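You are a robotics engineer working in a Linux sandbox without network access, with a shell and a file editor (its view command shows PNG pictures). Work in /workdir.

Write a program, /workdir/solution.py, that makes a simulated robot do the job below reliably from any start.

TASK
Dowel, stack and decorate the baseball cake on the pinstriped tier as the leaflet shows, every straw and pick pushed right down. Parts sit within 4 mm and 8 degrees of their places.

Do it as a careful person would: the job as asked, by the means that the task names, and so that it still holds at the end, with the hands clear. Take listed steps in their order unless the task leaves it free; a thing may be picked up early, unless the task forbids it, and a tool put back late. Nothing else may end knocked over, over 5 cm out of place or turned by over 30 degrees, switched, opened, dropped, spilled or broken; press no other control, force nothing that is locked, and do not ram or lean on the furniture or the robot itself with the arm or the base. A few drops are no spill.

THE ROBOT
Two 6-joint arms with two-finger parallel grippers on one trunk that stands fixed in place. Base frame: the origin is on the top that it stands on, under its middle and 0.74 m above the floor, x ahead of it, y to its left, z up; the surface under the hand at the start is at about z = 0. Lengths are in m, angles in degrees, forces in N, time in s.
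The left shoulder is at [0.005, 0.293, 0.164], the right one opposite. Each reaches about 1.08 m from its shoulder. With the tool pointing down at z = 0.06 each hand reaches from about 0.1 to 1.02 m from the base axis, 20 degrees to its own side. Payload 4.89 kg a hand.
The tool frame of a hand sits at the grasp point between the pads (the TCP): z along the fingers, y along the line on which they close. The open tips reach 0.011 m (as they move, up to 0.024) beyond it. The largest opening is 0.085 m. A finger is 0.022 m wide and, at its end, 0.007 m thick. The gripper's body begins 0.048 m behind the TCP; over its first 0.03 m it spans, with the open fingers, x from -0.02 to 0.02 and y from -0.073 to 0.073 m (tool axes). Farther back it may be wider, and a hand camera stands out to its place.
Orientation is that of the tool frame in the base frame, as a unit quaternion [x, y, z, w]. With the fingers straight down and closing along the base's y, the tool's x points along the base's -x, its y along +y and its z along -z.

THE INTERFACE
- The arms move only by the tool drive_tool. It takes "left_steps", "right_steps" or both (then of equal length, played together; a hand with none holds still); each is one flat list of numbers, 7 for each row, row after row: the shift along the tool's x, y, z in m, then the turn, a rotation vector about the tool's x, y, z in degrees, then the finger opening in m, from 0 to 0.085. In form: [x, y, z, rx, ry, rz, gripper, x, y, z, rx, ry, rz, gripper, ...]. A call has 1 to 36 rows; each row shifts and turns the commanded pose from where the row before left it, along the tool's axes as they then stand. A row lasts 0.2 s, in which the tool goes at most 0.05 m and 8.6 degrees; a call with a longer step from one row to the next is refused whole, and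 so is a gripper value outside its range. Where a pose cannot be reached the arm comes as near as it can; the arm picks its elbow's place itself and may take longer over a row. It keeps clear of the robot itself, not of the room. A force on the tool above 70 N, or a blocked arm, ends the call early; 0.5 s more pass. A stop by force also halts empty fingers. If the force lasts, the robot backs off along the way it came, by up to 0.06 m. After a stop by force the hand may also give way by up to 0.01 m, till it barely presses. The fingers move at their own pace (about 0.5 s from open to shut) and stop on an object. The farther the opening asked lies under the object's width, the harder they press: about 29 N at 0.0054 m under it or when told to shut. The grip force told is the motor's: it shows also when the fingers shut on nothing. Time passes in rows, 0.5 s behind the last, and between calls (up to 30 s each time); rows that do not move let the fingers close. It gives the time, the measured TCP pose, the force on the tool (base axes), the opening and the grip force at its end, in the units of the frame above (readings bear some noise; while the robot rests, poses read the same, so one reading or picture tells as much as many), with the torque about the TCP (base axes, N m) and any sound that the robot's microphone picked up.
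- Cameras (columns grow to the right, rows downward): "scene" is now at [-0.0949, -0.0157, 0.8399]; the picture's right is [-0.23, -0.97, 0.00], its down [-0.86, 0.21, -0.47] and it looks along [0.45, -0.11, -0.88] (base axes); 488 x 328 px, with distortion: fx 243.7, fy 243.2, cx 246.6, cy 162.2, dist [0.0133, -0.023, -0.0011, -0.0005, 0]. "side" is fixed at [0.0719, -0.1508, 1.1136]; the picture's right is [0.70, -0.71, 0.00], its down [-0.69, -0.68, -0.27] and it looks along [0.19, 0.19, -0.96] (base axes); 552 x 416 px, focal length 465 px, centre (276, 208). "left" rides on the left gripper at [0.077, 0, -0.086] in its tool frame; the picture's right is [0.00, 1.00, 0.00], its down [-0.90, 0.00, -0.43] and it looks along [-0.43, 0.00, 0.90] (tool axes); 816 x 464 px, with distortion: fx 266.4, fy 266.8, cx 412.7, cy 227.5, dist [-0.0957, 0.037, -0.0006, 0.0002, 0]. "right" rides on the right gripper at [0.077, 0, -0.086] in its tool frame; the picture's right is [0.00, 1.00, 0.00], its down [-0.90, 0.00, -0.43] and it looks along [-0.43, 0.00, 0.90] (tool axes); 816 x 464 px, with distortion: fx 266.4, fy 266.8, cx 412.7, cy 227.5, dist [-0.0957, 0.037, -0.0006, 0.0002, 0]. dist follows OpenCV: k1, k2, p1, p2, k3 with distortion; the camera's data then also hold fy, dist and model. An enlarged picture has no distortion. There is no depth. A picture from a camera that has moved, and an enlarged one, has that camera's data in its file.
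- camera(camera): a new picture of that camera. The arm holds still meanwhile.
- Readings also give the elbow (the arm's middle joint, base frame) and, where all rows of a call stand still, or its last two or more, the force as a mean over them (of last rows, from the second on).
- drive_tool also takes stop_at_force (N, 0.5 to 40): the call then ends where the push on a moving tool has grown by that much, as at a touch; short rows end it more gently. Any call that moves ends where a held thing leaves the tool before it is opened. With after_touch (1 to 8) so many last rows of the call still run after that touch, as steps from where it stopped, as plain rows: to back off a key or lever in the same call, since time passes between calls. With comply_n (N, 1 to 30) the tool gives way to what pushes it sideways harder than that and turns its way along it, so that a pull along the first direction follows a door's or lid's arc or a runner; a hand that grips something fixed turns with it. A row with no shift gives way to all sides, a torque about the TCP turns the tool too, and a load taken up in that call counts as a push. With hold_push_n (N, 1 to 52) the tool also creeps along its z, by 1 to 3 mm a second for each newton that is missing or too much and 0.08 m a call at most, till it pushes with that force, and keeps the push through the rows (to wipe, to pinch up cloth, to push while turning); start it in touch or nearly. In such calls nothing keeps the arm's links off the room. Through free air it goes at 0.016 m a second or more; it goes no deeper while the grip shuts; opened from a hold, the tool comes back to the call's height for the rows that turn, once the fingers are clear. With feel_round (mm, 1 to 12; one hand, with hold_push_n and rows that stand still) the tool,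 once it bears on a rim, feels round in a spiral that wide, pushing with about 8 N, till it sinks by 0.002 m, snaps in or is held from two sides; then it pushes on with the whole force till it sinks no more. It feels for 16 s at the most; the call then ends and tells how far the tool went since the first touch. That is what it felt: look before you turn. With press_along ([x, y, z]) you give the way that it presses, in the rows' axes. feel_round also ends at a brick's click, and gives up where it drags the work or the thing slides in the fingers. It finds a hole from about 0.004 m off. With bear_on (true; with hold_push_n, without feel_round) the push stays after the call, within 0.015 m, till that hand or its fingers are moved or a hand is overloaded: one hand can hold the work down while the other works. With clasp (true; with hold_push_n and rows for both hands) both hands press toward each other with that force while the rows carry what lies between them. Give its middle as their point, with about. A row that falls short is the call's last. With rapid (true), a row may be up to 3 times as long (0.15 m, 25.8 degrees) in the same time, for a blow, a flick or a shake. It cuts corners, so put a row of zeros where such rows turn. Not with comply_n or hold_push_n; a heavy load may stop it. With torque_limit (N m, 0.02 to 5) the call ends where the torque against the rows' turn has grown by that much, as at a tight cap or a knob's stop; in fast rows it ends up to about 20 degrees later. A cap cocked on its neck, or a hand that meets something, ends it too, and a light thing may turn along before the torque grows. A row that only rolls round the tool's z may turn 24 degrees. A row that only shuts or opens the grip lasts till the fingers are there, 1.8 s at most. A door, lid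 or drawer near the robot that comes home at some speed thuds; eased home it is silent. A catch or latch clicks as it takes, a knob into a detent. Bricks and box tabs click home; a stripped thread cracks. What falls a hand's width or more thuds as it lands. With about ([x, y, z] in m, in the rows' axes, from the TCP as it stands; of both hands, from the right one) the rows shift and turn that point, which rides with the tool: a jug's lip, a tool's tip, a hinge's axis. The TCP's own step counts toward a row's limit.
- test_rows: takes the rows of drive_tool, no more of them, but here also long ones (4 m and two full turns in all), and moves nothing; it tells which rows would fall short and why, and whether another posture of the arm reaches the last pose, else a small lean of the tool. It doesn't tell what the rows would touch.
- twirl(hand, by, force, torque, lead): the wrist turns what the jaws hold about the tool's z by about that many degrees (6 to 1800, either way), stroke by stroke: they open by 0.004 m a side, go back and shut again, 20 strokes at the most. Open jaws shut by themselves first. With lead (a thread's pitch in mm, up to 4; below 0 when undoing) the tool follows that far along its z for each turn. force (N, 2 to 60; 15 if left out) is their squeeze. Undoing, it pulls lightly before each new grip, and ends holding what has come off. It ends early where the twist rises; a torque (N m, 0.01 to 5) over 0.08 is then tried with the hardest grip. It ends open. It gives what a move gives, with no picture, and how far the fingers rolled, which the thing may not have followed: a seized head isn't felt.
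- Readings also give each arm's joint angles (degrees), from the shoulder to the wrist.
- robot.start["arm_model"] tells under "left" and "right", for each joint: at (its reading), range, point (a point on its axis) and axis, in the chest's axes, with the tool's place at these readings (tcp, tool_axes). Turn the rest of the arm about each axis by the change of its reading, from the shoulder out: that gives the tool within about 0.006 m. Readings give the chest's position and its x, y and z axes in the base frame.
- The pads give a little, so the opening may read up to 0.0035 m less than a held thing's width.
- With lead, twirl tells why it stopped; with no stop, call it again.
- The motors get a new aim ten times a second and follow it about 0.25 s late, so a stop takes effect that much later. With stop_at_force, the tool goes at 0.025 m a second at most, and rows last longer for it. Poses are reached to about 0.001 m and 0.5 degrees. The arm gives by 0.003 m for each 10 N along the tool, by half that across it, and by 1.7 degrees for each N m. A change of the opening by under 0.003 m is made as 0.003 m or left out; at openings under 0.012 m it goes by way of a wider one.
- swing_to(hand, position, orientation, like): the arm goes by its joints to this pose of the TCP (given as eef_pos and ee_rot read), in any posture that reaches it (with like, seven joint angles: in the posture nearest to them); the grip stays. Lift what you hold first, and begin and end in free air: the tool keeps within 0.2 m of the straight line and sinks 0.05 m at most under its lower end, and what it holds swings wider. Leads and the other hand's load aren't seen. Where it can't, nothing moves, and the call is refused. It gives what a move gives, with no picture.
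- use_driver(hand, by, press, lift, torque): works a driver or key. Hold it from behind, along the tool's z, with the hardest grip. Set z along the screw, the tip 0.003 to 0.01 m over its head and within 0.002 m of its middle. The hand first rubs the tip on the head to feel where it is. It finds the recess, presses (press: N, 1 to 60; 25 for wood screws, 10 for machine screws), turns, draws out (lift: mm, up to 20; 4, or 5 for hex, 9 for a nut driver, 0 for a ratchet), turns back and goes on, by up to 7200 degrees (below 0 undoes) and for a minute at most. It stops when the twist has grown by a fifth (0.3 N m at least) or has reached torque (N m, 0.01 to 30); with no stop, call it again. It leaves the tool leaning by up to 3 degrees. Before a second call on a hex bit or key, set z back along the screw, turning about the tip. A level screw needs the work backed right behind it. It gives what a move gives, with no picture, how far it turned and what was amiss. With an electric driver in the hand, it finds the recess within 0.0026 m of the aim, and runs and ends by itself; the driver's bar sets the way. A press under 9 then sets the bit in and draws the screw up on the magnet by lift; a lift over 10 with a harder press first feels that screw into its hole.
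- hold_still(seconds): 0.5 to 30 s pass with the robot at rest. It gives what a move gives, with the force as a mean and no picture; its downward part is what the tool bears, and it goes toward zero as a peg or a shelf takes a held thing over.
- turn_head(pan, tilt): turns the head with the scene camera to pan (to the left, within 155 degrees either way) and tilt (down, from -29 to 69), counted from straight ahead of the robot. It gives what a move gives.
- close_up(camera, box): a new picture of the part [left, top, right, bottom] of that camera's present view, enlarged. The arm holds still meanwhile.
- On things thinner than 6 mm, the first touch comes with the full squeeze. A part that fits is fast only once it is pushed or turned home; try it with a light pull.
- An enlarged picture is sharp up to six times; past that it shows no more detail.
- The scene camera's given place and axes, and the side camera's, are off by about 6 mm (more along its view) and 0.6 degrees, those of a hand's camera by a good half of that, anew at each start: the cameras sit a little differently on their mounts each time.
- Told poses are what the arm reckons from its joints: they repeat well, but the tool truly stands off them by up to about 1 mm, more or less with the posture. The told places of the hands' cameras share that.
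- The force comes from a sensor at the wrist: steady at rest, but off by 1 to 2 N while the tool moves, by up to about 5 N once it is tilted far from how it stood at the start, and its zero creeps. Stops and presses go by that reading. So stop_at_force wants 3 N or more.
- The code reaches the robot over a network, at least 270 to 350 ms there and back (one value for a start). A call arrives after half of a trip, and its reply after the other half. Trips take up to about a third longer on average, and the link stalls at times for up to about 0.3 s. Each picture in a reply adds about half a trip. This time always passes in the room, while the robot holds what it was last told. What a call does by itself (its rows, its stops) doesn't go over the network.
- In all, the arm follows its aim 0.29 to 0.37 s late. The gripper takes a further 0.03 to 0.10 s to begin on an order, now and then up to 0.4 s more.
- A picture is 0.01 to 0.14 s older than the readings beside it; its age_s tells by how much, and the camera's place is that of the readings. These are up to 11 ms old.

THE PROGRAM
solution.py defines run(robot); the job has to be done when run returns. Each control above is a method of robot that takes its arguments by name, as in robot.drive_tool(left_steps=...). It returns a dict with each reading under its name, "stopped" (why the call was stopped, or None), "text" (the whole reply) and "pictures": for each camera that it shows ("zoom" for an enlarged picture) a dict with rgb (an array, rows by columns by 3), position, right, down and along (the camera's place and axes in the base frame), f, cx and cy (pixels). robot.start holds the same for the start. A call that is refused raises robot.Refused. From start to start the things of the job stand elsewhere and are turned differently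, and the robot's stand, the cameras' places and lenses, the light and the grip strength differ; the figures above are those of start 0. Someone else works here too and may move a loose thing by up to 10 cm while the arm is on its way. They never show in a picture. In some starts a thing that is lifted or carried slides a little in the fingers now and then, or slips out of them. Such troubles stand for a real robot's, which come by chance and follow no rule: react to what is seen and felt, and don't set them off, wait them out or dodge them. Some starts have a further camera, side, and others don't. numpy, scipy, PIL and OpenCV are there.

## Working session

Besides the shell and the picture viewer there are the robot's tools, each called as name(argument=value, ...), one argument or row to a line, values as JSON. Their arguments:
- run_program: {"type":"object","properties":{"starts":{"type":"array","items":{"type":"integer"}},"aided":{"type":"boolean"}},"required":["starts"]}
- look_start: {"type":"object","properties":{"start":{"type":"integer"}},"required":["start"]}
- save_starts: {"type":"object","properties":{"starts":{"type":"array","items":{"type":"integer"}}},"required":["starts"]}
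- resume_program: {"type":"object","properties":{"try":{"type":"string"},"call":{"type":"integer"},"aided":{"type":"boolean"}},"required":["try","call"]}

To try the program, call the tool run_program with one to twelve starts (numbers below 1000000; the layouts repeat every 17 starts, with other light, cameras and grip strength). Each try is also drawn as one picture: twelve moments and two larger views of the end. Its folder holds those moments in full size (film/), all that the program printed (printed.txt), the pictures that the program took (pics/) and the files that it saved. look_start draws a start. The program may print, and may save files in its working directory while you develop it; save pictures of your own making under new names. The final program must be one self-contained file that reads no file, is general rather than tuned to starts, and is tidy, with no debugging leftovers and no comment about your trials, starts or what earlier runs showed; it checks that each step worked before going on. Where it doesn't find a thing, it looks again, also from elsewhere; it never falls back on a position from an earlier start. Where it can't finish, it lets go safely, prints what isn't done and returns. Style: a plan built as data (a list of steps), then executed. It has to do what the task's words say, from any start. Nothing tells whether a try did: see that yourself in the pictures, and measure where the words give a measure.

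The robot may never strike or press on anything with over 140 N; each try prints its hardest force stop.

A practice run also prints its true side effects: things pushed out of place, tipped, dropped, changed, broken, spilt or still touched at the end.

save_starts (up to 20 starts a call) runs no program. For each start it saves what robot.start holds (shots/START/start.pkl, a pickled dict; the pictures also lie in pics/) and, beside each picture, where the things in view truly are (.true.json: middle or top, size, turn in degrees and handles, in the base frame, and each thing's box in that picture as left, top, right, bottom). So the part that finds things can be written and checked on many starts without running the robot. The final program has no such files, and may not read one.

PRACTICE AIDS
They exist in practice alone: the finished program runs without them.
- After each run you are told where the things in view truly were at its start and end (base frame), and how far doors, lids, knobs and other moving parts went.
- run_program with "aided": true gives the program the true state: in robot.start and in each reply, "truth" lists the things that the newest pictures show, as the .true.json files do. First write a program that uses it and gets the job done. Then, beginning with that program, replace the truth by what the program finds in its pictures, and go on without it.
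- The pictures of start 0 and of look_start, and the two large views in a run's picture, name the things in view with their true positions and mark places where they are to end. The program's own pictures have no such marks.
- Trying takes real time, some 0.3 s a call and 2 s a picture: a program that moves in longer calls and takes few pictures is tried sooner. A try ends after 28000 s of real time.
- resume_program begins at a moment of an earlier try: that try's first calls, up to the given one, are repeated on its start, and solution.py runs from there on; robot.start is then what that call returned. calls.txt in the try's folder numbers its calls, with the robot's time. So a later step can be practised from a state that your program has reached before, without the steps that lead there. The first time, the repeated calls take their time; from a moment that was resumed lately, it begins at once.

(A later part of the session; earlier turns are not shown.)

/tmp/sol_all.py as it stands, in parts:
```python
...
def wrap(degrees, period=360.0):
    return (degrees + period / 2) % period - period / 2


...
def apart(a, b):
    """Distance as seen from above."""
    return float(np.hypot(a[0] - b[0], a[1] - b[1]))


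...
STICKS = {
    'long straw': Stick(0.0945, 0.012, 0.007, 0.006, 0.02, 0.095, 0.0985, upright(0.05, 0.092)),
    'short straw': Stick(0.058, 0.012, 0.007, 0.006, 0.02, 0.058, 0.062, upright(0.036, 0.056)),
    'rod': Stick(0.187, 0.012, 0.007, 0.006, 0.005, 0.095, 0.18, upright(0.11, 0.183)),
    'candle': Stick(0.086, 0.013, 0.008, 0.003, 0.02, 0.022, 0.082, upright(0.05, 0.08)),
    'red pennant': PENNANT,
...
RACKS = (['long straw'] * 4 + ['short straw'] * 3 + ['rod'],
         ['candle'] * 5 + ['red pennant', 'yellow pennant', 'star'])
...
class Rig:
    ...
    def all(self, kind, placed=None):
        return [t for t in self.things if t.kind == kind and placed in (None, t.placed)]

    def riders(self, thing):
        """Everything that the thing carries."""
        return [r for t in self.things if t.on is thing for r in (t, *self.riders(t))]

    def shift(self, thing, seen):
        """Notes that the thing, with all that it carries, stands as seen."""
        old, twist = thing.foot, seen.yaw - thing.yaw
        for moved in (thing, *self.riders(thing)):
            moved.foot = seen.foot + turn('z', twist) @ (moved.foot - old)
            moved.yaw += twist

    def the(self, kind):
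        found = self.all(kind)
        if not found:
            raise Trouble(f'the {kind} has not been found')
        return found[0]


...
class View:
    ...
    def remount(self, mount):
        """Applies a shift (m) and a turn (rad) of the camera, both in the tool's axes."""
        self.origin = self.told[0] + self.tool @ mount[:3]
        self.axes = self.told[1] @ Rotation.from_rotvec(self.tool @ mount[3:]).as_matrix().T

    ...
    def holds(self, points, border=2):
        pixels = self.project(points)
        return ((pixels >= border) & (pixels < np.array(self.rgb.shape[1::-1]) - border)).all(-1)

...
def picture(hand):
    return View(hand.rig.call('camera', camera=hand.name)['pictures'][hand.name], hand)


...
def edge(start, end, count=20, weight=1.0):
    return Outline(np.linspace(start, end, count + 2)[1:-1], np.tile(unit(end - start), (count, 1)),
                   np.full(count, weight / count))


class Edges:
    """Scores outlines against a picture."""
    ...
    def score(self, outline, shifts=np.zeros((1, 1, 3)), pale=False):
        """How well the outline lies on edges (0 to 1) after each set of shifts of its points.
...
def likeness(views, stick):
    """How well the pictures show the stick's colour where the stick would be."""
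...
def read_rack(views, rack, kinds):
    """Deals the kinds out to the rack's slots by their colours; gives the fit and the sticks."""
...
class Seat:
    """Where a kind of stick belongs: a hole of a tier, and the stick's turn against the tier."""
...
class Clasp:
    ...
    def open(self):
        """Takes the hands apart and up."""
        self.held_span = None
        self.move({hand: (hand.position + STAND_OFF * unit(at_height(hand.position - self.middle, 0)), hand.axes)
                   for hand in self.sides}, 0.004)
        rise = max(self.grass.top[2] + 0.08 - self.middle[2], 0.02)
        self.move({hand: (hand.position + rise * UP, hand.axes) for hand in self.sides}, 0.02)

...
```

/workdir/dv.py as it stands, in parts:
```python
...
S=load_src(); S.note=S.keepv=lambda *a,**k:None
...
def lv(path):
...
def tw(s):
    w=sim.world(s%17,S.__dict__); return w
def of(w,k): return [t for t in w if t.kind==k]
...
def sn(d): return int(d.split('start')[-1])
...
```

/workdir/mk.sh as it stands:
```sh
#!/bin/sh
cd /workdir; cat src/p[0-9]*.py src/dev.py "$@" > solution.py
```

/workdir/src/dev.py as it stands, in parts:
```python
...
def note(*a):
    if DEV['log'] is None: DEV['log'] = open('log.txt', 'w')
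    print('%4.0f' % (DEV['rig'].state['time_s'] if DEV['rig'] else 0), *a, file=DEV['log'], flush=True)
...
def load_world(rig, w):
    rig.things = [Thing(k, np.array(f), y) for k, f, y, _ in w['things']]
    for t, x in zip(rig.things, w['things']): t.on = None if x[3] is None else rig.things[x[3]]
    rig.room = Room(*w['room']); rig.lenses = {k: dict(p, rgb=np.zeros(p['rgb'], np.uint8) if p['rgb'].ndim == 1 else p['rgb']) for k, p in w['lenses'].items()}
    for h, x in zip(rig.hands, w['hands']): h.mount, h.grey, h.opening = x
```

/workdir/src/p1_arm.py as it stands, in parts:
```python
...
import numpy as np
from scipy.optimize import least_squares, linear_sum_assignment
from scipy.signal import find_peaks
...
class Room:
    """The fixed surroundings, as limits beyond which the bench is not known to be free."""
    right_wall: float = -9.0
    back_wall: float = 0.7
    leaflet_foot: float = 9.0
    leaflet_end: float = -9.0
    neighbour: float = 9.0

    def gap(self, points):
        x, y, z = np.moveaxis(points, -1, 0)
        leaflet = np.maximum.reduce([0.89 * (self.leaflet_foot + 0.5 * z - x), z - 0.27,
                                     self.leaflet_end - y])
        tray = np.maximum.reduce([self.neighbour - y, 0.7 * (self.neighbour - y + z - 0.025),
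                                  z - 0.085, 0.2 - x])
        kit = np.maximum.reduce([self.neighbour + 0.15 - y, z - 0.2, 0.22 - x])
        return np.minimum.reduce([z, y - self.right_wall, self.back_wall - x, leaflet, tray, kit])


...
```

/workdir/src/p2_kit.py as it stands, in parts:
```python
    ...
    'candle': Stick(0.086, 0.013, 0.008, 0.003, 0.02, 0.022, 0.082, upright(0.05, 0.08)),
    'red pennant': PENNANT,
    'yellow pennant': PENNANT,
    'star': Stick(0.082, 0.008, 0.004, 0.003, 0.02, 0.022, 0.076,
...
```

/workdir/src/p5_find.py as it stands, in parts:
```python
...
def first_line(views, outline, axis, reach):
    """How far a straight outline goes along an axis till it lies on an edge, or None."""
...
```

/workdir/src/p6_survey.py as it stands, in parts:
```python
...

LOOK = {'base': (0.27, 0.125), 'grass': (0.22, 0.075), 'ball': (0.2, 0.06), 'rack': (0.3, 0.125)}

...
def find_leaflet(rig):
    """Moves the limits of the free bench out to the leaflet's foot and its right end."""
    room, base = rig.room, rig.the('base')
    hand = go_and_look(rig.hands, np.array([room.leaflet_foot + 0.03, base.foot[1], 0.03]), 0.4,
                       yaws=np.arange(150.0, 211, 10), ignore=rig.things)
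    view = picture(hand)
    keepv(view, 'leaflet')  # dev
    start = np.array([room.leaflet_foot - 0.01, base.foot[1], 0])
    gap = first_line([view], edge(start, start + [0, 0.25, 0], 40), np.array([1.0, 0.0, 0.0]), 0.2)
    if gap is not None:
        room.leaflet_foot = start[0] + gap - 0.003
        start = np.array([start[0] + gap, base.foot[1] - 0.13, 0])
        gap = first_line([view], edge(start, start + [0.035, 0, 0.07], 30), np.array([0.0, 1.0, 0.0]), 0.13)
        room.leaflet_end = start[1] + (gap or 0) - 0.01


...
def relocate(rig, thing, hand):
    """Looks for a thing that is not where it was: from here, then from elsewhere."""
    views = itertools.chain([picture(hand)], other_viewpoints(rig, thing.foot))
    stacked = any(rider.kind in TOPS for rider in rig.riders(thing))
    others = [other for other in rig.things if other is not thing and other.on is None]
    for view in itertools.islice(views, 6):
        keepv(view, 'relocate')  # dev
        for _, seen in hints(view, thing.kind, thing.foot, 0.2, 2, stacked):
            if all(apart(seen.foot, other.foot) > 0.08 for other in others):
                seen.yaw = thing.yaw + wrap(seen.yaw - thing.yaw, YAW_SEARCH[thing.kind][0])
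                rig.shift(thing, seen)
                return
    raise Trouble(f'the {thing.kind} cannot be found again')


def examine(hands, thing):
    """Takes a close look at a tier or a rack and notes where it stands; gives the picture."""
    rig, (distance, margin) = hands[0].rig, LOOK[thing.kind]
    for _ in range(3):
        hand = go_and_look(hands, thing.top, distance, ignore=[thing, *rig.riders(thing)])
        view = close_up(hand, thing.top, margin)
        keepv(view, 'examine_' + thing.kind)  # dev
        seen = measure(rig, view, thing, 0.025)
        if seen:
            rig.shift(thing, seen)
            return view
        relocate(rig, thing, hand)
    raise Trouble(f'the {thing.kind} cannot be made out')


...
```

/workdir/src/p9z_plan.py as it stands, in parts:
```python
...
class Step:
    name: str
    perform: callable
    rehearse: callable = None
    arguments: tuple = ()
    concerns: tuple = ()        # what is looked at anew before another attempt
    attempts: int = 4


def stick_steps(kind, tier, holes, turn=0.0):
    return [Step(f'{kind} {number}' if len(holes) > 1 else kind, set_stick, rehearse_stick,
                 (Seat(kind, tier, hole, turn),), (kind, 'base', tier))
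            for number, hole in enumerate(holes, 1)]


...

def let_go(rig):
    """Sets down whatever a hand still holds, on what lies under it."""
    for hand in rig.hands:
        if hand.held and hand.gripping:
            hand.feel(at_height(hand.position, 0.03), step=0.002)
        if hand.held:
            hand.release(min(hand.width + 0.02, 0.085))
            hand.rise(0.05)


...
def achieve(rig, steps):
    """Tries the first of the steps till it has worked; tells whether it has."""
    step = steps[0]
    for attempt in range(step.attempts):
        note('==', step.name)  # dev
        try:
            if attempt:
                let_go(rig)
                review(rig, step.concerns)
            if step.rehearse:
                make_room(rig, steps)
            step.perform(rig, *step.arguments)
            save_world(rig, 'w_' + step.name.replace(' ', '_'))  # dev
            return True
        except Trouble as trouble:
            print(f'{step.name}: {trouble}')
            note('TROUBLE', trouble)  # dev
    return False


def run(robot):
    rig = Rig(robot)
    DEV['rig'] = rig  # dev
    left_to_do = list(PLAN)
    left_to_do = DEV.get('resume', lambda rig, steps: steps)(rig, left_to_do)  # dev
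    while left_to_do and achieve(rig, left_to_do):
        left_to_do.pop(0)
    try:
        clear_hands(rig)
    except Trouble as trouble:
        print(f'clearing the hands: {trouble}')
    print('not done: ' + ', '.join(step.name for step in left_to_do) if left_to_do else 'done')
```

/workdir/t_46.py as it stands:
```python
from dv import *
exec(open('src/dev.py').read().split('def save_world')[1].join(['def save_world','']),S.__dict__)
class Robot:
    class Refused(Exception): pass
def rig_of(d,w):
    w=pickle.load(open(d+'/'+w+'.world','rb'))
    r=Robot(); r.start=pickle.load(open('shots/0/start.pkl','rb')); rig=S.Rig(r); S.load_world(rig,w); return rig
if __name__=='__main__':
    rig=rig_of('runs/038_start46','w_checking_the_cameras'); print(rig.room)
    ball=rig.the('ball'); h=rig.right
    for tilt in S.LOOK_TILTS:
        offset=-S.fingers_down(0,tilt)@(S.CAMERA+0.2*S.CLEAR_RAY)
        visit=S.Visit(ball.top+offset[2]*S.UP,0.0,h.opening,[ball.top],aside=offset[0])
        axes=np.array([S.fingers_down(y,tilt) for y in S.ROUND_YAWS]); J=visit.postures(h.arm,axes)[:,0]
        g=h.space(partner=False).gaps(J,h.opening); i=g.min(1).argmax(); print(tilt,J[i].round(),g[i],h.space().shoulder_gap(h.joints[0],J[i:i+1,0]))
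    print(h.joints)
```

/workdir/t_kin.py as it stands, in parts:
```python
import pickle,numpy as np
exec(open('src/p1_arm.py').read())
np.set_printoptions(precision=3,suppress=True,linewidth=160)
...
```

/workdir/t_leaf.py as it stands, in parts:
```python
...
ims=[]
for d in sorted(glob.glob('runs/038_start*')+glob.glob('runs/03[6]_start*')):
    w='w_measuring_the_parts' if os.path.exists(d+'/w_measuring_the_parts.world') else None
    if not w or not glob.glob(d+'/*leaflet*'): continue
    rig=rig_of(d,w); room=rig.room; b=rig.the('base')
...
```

View /workdir/v/a.png

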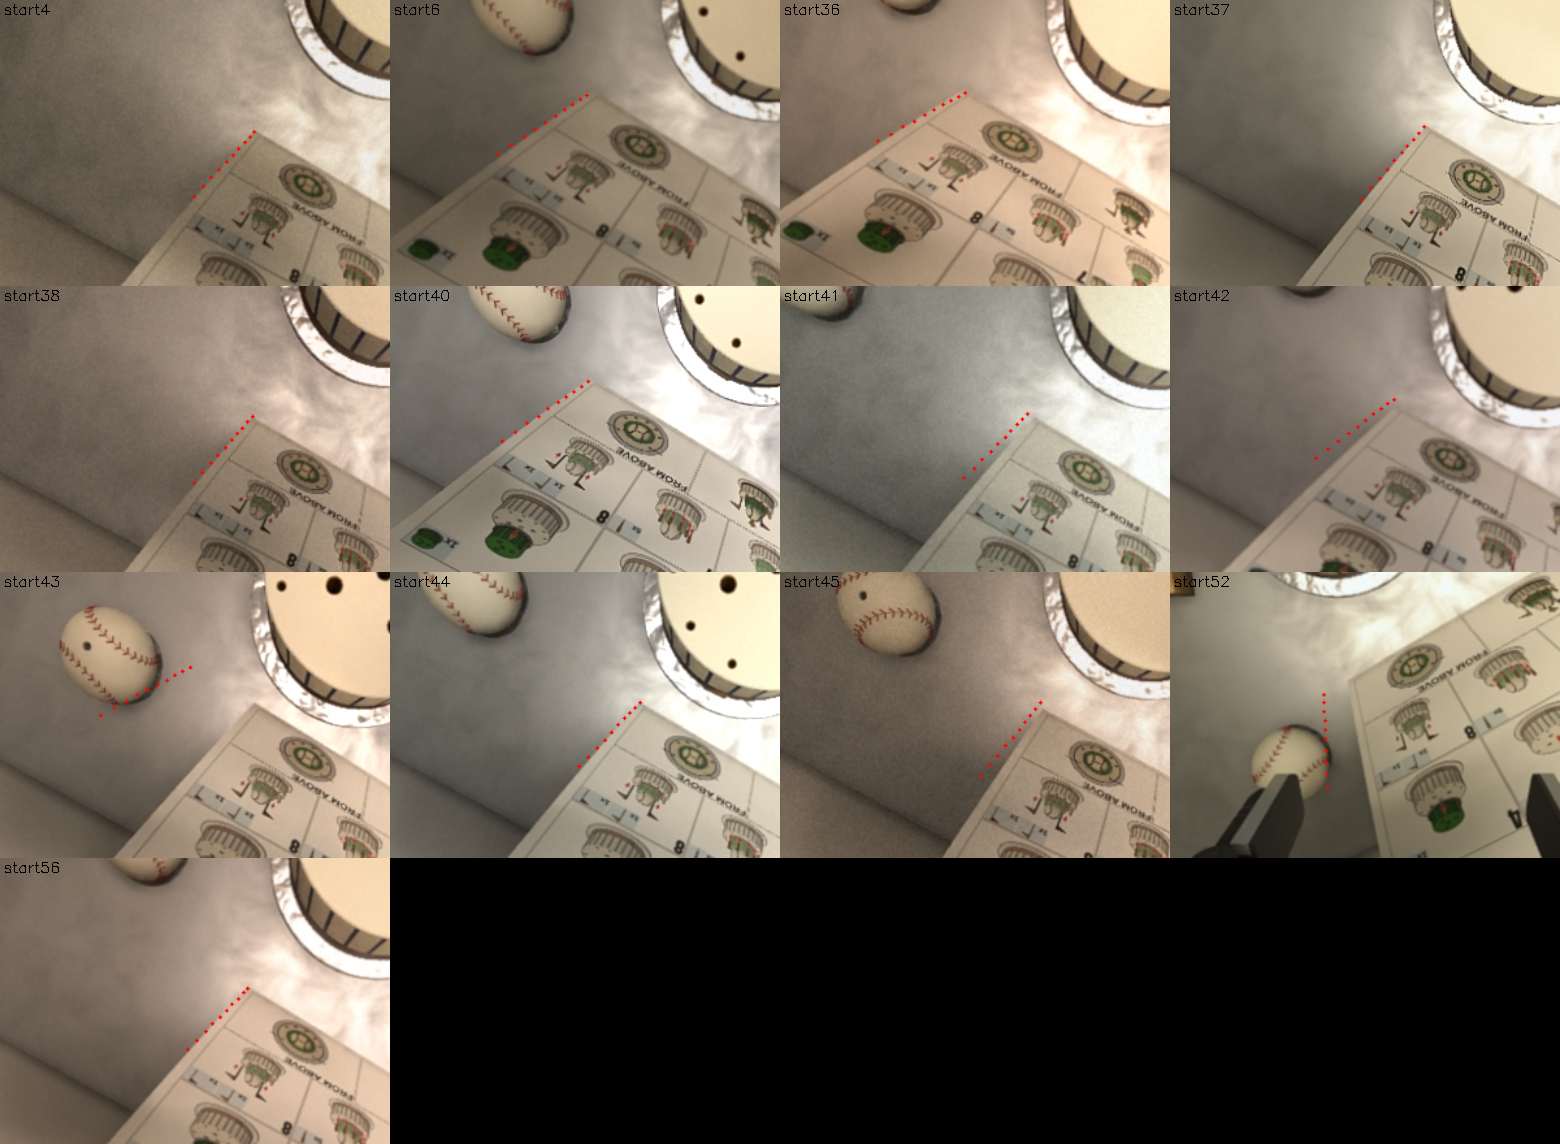

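```bash
cd /workdir; cat > t_leaf2.py <<'E'
from t_46 import *
for d in sorted(glob.glob('runs/038_start*')+glob.glob('runs/03[6]_start*')):
    w='w_measuring_the_parts' if os.path.exists(d+'/w_measuring_the_parts.world') else None
    if not w or not glob.glob(d+'/*leaflet*'): continue
    rig=rig_of(d,w); room=rig.room; b=rig.the('base')
    v=lv(glob.glob(d+'/*leaflet*')[0])
    start=np.array([room.leaflet_foot+0.003,b.foot[1]-0.17,0]); ticks=np.arange(0,0.17,0.002); shifts=np.outer(ticks,[0,1,0])[:,None]
    edges=S.Edges(v,start,0.0015)
    e=np.array([0.1,0,0.2])/3
    sc=np.array([edges.score(S.edge(start+k*e,start+(k+1)*e,20),shifts) for k in range(3)])
    from scipy.ndimage import maximum_filter1d
    sc=maximum_filter1d(sc,3,axis=1)
    m=sc.min(0)
    pk=S.find_peaks(m,height=0.025,prominence=0.01)[0]
    print(d[5:],[(round(float(ticks[i]-0.17),3),round(float(m[i]),2)) for i in pk][:5])
E
python3 t_leaf2.py
```

```text
036_start4 [(-0.074, 0.03), (-0.056, 0.12), (-0.008, 0.09)]
036_start6 [(-0.134, 0.25), (-0.084, 0.12), (-0.07, 0.04), (-0.064, 0.07), (-0.052, 0.09)]
038_start36 [(-0.148, 0.22), (-0.14, 0.12), (-0.104, 0.09), (-0.078, 0.07), (-0.064, 0.06)]
038_start37 [(-0.056, 0.14), (-0.048, 0.11), (-0.008, 0.09)]
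038_start38 [(-0.056, 0.12), (-0.012, 0.08)]
038_start40 [(-0.132, 0.22), (-0.084, 0.12), (-0.074, 0.07), (-0.062, 0.08), (-0.05, 0.09)]
038_start41 [(-0.058, 0.1), (-0.01, 0.1)]
038_start42 [(-0.088, 0.12), (-0.078, 0.07), (-0.044, 0.07), (-0.014, 0.05)]
038_start43 [(-0.058, 0.13), (-0.048, 0.11), (-0.01, 0.07)]
038_start44 [(-0.062, 0.12), (-0.052, 0.1), (-0.012, 0.08)]
038_start45 [(-0.042, 0.11), (-0.032, 0.08)]
038_start52 [(-0.106, 0.14), (-0.056, 0.07), (-0.028, 0.05)]
038_start56 [(-0.064, 0.11), (-0.054, 0.12), (-0.016, 0.07)]
```

```bash
cd /workdir; python3 - <<'E'
def sub(f,a,b):
    s=open(f).read(); assert s.count(a)==1,(f,a,s.count(a)); open(f,'w').write(s.replace(a,b))
s=open('src/p5_find.py').read()
s+='''

def first_faint_line(view, start, end, axis, reach):
    """The same for a faint edge, which has to show in each third of its length; 0 if there is none."""
    ticks, thirds = np.arange(0, reach, 0.002), np.linspace(start, end, 4)
    edges = Edges(view, start, 0.0015)
    scores = [edges.score(edge(a, b), np.outer(ticks, axis)[:, None]) for a, b in zip(thirds, thirds[1:])]
    peaks = find_peaks(maximum_filter1d(scores, 3).min(0), height=0.045)[0]
    return ticks[peaks[0]] if len(peaks) else 0.0
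'''
open('src/p5_find.py','w').write(s)
sub('src/p1_arm.py','from scipy.optimize','from scipy.ndimage import maximum_filter1d\nfrom scipy.optimize')
sub('src/p6_survey.py','''        start = np.array([start[0] + gap, base.foot[1] - 0.13, 0])
        gap = first_line([view], edge(start, start + [0.035, 0, 0.07], 30), np.array([0.0, 1.0, 0.0]), 0.13)
        room.leaflet_end = start[1] + (gap or 0) - 0.01
''','''        start = np.array([start[0] + gap, base.foot[1] - 0.17, 0])
        gap = first_faint_line(view, start, start + [0.1, 0, 0.2], np.array([0.0, 1.0, 0.0]), 0.15)
        room.leaflet_end = start[1] + gap - 0.005
''')
sub('src/p1_arm.py','''    back_wall: float = 0.7
    leaflet_foot: float = 9.0
''','''    leaflet_foot: float = 0.55
''')
sub('src/p1_arm.py','''        return np.minimum.reduce([z, y - self.right_wall, self.back_wall - x, leaflet, tray, kit])''',
'''        back_wall = min(self.leaflet_foot, 0.55) + 0.21
        return np.minimum.reduce([z, y - self.right_wall, back_wall - x, leaflet, tray, kit])''')
sub('src/dev.py',"rig.room = Room(*w['room'])","rig.room = Room(*(np.delete(w['room'], 1) if len(w['room']) == 5 else w['room']))")
E
grep -n "leaflet_foot\|leaflet_end\|back_wall" src/*.py | cut -c1-170; cat t_back.py | head -30; cat t_room2.py | head -60
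```

```text
src/p1_arm.py:219:    leaflet_foot: float = 0.55
src/p1_arm.py:220:    leaflet_end: float = -9.0
src/p1_arm.py:225:        leaflet = np.maximum.reduce([0.89 * (self.leaflet_foot + 0.5 * z - x), z - 0.27,
src/p1_arm.py:226:                                     self.leaflet_end - y])
src/p1_arm.py:230:        back_wall = min(self.leaflet_foot, 0.55) + 0.21
src/p1_arm.py:231:        return np.minimum.reduce([z, y - self.right_wall, back_wall - x, leaflet, tray, kit])
src/p6_survey.py:68:        room.leaflet_foot, room.neighbour = far + 0.002, left + 0.025
src/p6_survey.py:69:        room.leaflet_end = min(thing.foot[1] for thing in rig.things if thing.kind in TOPS) + 0.08
src/p6_survey.py:98:    hand = go_and_look(rig.hands, np.array([room.leaflet_foot + 0.03, base.foot[1], 0.03]), 0.4,
src/p6_survey.py:102:    start = np.array([room.leaflet_foot - 0.01, base.foot[1], 0])
src/p6_survey.py:105:        room.leaflet_foot = start[0] + gap - 0.003
src/p6_survey.py:108:        room.leaflet_end = start[1] + gap - 0.005
src/p9m_room.py:26:                              room.leaflet_foot - way[:, 0], way[:, 1] - room.right_wall,
src/truths.py:14:    rig.room.right_wall, rig.room.leaflet_end = b[1] - 0.49, b[1] - 0.07
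src/truths.py:15:    rig.room.leaflet_foot = max(rig.room.leaflet_foot, max(rig.things[0].foot[0] + 0.155, rig.things[1].foot[0] + 0.092))
from t_46 import *
ims=[]
for d in sorted(glob.glob('runs/038_start*')):
    w='w_measuring_the_parts' if os.path.exists(d+'/w_measuring_the_parts.world') else None
    if not w: continue
    rig=rig_of(d,w); room=rig.room
    vs=[lv(f) for f in sorted(glob.glob(d+'/*glance*')+glob.glob(d+'/*leaflet*'))]
    for v in vs: v.remount(rig.hands[v.name=='right'].mount)
    out=[]
    for v in vs:
        ticks=np.arange(0.1,0.35,0.002)
        o=S.edge(np.array([room.leaflet_foot,room.leaflet_end-0.05,0]),np.array([room.leaflet_foot,room.right_wall+0.05,0]),40)
        sh=np.outer(ticks,[1,0,0])[:,None]
        sc=S.Edges(v,o.points.mean(0)+[0.2,0,0],0.0015).score(o,sh)*v.clear_of_fingers(o.points+sh).mean(1)
        out.append([(round(room.leaflet_foot+ticks[i],3),round(sc[i],2)) for i in S.find_peaks(sc,height=0.08)[0]])
    print(d[-2:],'foot %.3f'%room.leaflet_foot,str(out).replace('np.float64','').replace('np.float32',''))
    # ortho picture
    xs=np.arange(0.85,0.4,-0.0015); ys=np.arange(room.leaflet_end+0.1,room.right_wall-0.08,-0.0015)
    g=np.stack([*np.meshgrid(xs,ys,indexing='ij'),np.zeros((len(xs),len(ys)))],-1)
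    im=vs[1].sample(np.ascontiguousarray(vs[1].rgb[:,:,::-1]),g); im=cv2.resize(im,(400,300))
    for x in (0.6,0.7,0.8): cv2.line(im,(0,int((0.85-x)/0.0015)),(15,int((0.85-x)/0.0015)),(0,0,255))
    cv2.putText(im,d[-2:],(20,20),0,0.6,(0,0,255),2); ims.append(im)
tile(ims,cols=4,size=(400,300))
from t_cl import *
S.note=lambda *a:print('   ',*a)
def slide(rig,spot):
    st=S.choose_stance(rig,S.push_job(rig,spot)); st.hand.travel(st.picking[-1]); b=rig.the('base'); rig.shift(b,S.replace(b,foot=spot))
S.slide_cake=slide
for n in map(int,sys.argv[1:]):
    rig=mk(n); steps=S.PLAN[3:]
    for i,st in enumerate(steps):
        t0=time.time(); S.make_room(rig,steps[i:]); print(n,st.name,round(st.rehearse(rig,*st.arguments),1),'%.0fs'%(time.time()-t0))
```

```bash
cd /workdir; cat > t_yaw.py <<'E'
from t_46 import *
for d in sorted(glob.glob('runs/038_start*')+glob.glob('runs/03[146]_start*')):
    w='w_measuring_the_parts' if os.path.exists(d+'/w_measuring_the_parts.world') else None
    if not w: continue
    rig=rig_of(d,w); rack=rig.the('star').on
    vs=[lv(f) for f in sorted(glob.glob(d+'/0[01]*examine_rack*'))]
    vs=[v for v in vs if v.holds(rack.top,100)]
    wide=[lv(f) for f in sorted(glob.glob(d+'/*glance*')+glob.glob(d+'/*elsewhere*'))]
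    for v in wide: v.remount(rig.hands[v.name=='right'].mount)
    T=tw(sn(d)); out=[]
    for k in ('red pennant','yellow pennant','star'):
        s=rig.the(k); t=of(T,k)[0]
        out.append('%s %4d %s %s'%(k[:3],S.wrap(s.yaw-t.yaw,S.STICKS[k].flat),*[' '.join('%2d'%(99*S.likeness(V,S.replace(s,yaw=t.yaw+y))) for y in range(0,S.STICKS[k].flat,90))+' /' for V in (vs[:1],wide)]))
    print(d[-2:],len(vs),' | '.join(out))
E
python3 t_yaw.py
```

```text
t6 1 red    0 96  0  0  0 / 99  0  0  0 / | yel    0 99  0 24  0 / 99  0  0  0 / | sta    0 99 39 / 99 69 /
t4 1 red    0 99  0  0  0 / 98  0  0  0 / | yel    0 99  0  0  0 / 77  0  0  0 / | sta    0 99 40 / 99 45 /
t6 1 red    0 92  0  0  0 / 99  0  0  0 / | yel    0 99  0 24  0 / 99  7  0  0 / | sta    0 99 39 / 99 69 /
36 1 red    0 99  0  0  0 / 63  5  0  0 / | yel    0 99  0 29  0 / 70  6 24  0 / | sta    0 99 39 / 99 49 /
37 1 red    0 92  0  0  0 / 99 12  0  0 / | yel    0 99  0 33  0 / 99  2  0  0 / | sta    0 99 39 / 99 70 /
38 1 red    0 99  0  0  0 / 99  0  0  0 / | yel    0 86  0 24  0 / 99  0  0  0 / | sta    0 99 39 / 99 58 /
40 1 red    0 99  0  0  0 / 99  6  0  6 / | yel    0 99  0 24  0 / 95 18  0  0 / | sta    0 99 39 / 99 81 /
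41 1 red    0 82  0  0  0 / 91  7  0  0 / | yel    0 99  0 49  0 / 99  0  0  0 / | sta    0 99 39 / 99 67 /
42 1 red    0 76  0  0  0 / 99  0  0  0 / | yel    0 99  0 24  0 / 74  0  0  0 / | sta    0 99 39 / 99 40 /
43 1 red    0  0  0  0  0 / 97  0  0  0 / | yel -180 99  0 36  0 / 99  0  0  3 / | sta    0 99 39 / 99 49 /
44 1 red    0 98  0  0  0 / 66  0  0  0 / | yel    0  0  0 24  0 / 24  0 12  0 / | sta    0 99 39 / 99 40 /
45 1 red    0 98  0  0  0 / 59  6  0  0 / | yel    0 99  0 24  0 / 32  7 24  0 / | sta    0 99 39 / 99 51 /
52 1 red    0 80  0  0  0 / 82  0  4  0 / | yel    0 99  0 26  0 / 73  0  0  0 / | sta    0 99 39 / 87 40 /
56 1 red    0 98  0  0  0 / 96 12  0  0 / | yel    0 99  0 35  0 / 97  7  8  0 / | sta    0 99 39 / 99 69 /
```

```bash
cd /workdir; python3 - <<'E'
def sub(f,a,b):
    s=open(f).read(); assert s.count(a)==1,(f,a,s.count(a)); open(f,'w').write(s.replace(a,b))
sub('src/p6_survey.py','''def examine(hands, thing):
    """Takes a close look at a tier or a rack and notes where it stands; gives the picture."""
''','''def reread_rack(rig, view, rack):
    """Corrects where the rack's sticks stand and face, for the kinds that a close picture shows clearly."""
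    sticks = rig.riders(rack)
    read = read_rack([view], rack, [stick.kind for stick in sticks])[1]
    unclear = {seen.kind for seen in read if likeness([view], seen) < 0.6}
    note('unclear', unclear)  # dev
    for stick, seen in zip(sticks, read):
        if stick.kind not in unclear:
            stick.foot, stick.yaw = seen.foot, seen.yaw


def examine(hands, thing):
    """Takes a close look at a tier or a rack and notes where it stands."""
''')
sub('src/p6_survey.py','''            rig.shift(thing, seen)
            return view
''','''            rig.shift(thing, seen)
            if thing.kind == 'rack':
                reread_rack(rig, view, thing)
            return
''')
sub('src/p6_survey.py',"'rack': (0.3, 0.125)","'rack': (0.3, 0.16)")
s=open('src/p9z_plan.py').read()
s=s.replace('''    attempts: int = 4

''','''    attempts: int = 4
    vital: bool = True          # whether the later steps build on it

''')
s=s.replace('''                 (Seat(kind, tier, hole, turn),), (kind, 'base', tier))''','''                 (Seat(kind, tier, hole, turn),), (kind, 'base', tier), vital=kind in RACKS[0])''')
s=s.replace('''            if attempt:
                let_go(rig)
                review''','''            let_go(rig)
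            if attempt:
                review''')
s=s.replace('''    while left_to_do and achieve(rig, left_to_do):
        left_to_do.pop(0)
''','''    left_out = []
    while left_to_do:
        if achieve(rig, left_to_do):
            left_to_do.pop(0)
        elif left_to_do[0].vital:
            break
        else:
            left_out.append(left_to_do.pop(0))
''')
s=s.replace('''    print('not done: ' + ', '.join(step.name for step in left_to_do) if left_to_do else 'done')''','''    undone = [step.name for step in left_out + left_to_do]
    print('not done: ' + ', '.join(undone) if undone else 'done')''')
open('src/p9z_plan.py','w').write(s)
E
grep -n "examine(" src/*.py | grep "=" ; cat > t_yaw.py <<'E'
from t_46 import *
for d in sorted(glob.glob('runs/038_start*')+glob.glob('runs/03[146]_start*')):
    w='w_measuring_the_parts' if os.path.exists(d+'/w_measuring_the_parts.world') else None
    if not w: continue
    rig=rig_of(d,w); T=tw(sn(d)); out=[]
    for rack in rig.all('rack'):
        vs=[lv(f) for f in sorted(glob.glob(d+'/0[01]*examine_rack*'))]
        v=[v for v in vs if v.holds(rack.top,100)][0]
        S.note=lambda *a:out.append(a[1])
        S.reread_rack(rig,v,rack)
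    err=[(s.kind) for s in rig.things if s.kind in S.STICKS and not any(S.apart(s.foot,t.foot)<0.005 and (not S.STICKS[s.kind].flat or abs(S.wrap(s.yaw-t.yaw,S.STICKS[s.kind].flat))<5) for t in of(T,s.kind))]
    print(d[-2:],out,err)
E
python3 t_yaw.py; cat t_tip1.py; cat t_cl.py | head -40
```

```text
t6 [{'short straw'}, set()] []
t4 [set(), {'short straw'}] []
t6 [{'short straw'}, set()] []
36 [set(), {'long straw', 'short straw', 'rod'}] []
37 [set(), set()] []
38 [set(), set()] []
40 [set(), {'short straw'}] []
41 [set(), {'long straw', 'short straw', 'rod'}] []
42 [set(), {'short straw'}] []
43 [{'red pennant'}, {'short straw', 'rod'}] []
44 [{'yellow pennant'}, {'short straw'}] []
45 [set(), {'short straw'}] []
52 [set(), set()] []
56 [set(), {'short straw'}] []
from dv import *
import sys
ims=[]
fs=[f for pat in sys.argv[1:] for f in sorted(glob.glob(pat))]
for f in fs:
    v=lv(f); im=bgr(v); k=S.STICKS[v.extra['kind']]
    tip,c=S.fit_tip(v,v.extra['tip'],k.stem,v.tcp)
    away=S.unit(S.at_height(tip-v.origin,0))
    px=v.project(v.extra['hole']); R=int((k.stem+0.008)/v.pixel_size(tip))
    M=np.float32([[80/R,0,80-px[0]*80/R],[0,80/R,70-px[1]*80/R]])
    im=cv2.warpAffine(im,M,(160,160)); im=np.clip(im*(190/np.percentile(im,90)),0,255).astype(np.uint8)
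    for p in v.project(S.arc(tip,k.stem,S.heading(-away)+np.arange(-90,91,30)).points): cv2.circle(im,tuple(int(round(x)) for x in M@np.r_[p,1]),1,(0,0,255),-1)
    n=f.split('start')[-1]; cv2.putText(im,'%s %.2f %.1f'%(n[:n.index('_')],c,(tip-v.tcp)@v.tool[:,1]*1000),(2,12),0,0.42,(255,0,0),1); ims.append(im)
print(len(ims)); tile(ims,cols=11,size=(160,160))
from dv import *
import time,sys
exec(open('src/truths.py').read(),S.__dict__)
LEAF={4:0.526,8:0.526,12:0.48}
def mk(n,s=None):
    st=pickle.load(open(f'shots/{n if s is None else s}/start.pkl','rb')); rig=S.Rig(sim.Fake(st,S.Arm)); S.true_world(rig,n)
    if n in LEAF: rig.room.leaflet_foot=LEAF[n]-0.003
    return rig
def dowel(rig):
    b=rig.the('base')
    for t,h in zip(rig.all('long straw'),S.STRAW_HOLES): t.foot=b.point(h,0.012); t.on=b
    r=rig.the('rod'); r.foot=b.foot+0.012*S.UP; r.on=b
if __name__=='__main__':
  for n,to in [(n,None) for n in range(17)]+[(4,(0.373,-0.5)),(8,(0.385,-0.47)),(12,(0.36,-0.555)),(4,(0.39,-0.43)),(8,(0.395,-0.425)),(12,(0.355,-0.431))]:
    rig=mk(n); b,g=rig.the('base'),rig.the('grass')
    if to: b.foot=np.array([*to,0])
    dowel(rig); t0=time.time(); d=S.wrap(b.yaw-g.yaw,120); out=[]
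    for tw_ in ([d,d-np.sign(d)*120] if abs(d)>30 else [d]):
        p=S.plan_clasp(rig,g,b.top,tw_); out.append(p and 'c%.1f az%d l%d,%d tw%d'%(p[0],p[1][0].azimuth,p[1][0].lean,p[1][1].lean,p[2]))
    print(n,to,out,'%.1fs'%(time.time()-t0))
```

```bash
cd /workdir; ./mk.sh; python3 -c "import solution"; python3 -m pyflakes solution.py 2>/dev/null | head
```

```text
(no output)
```

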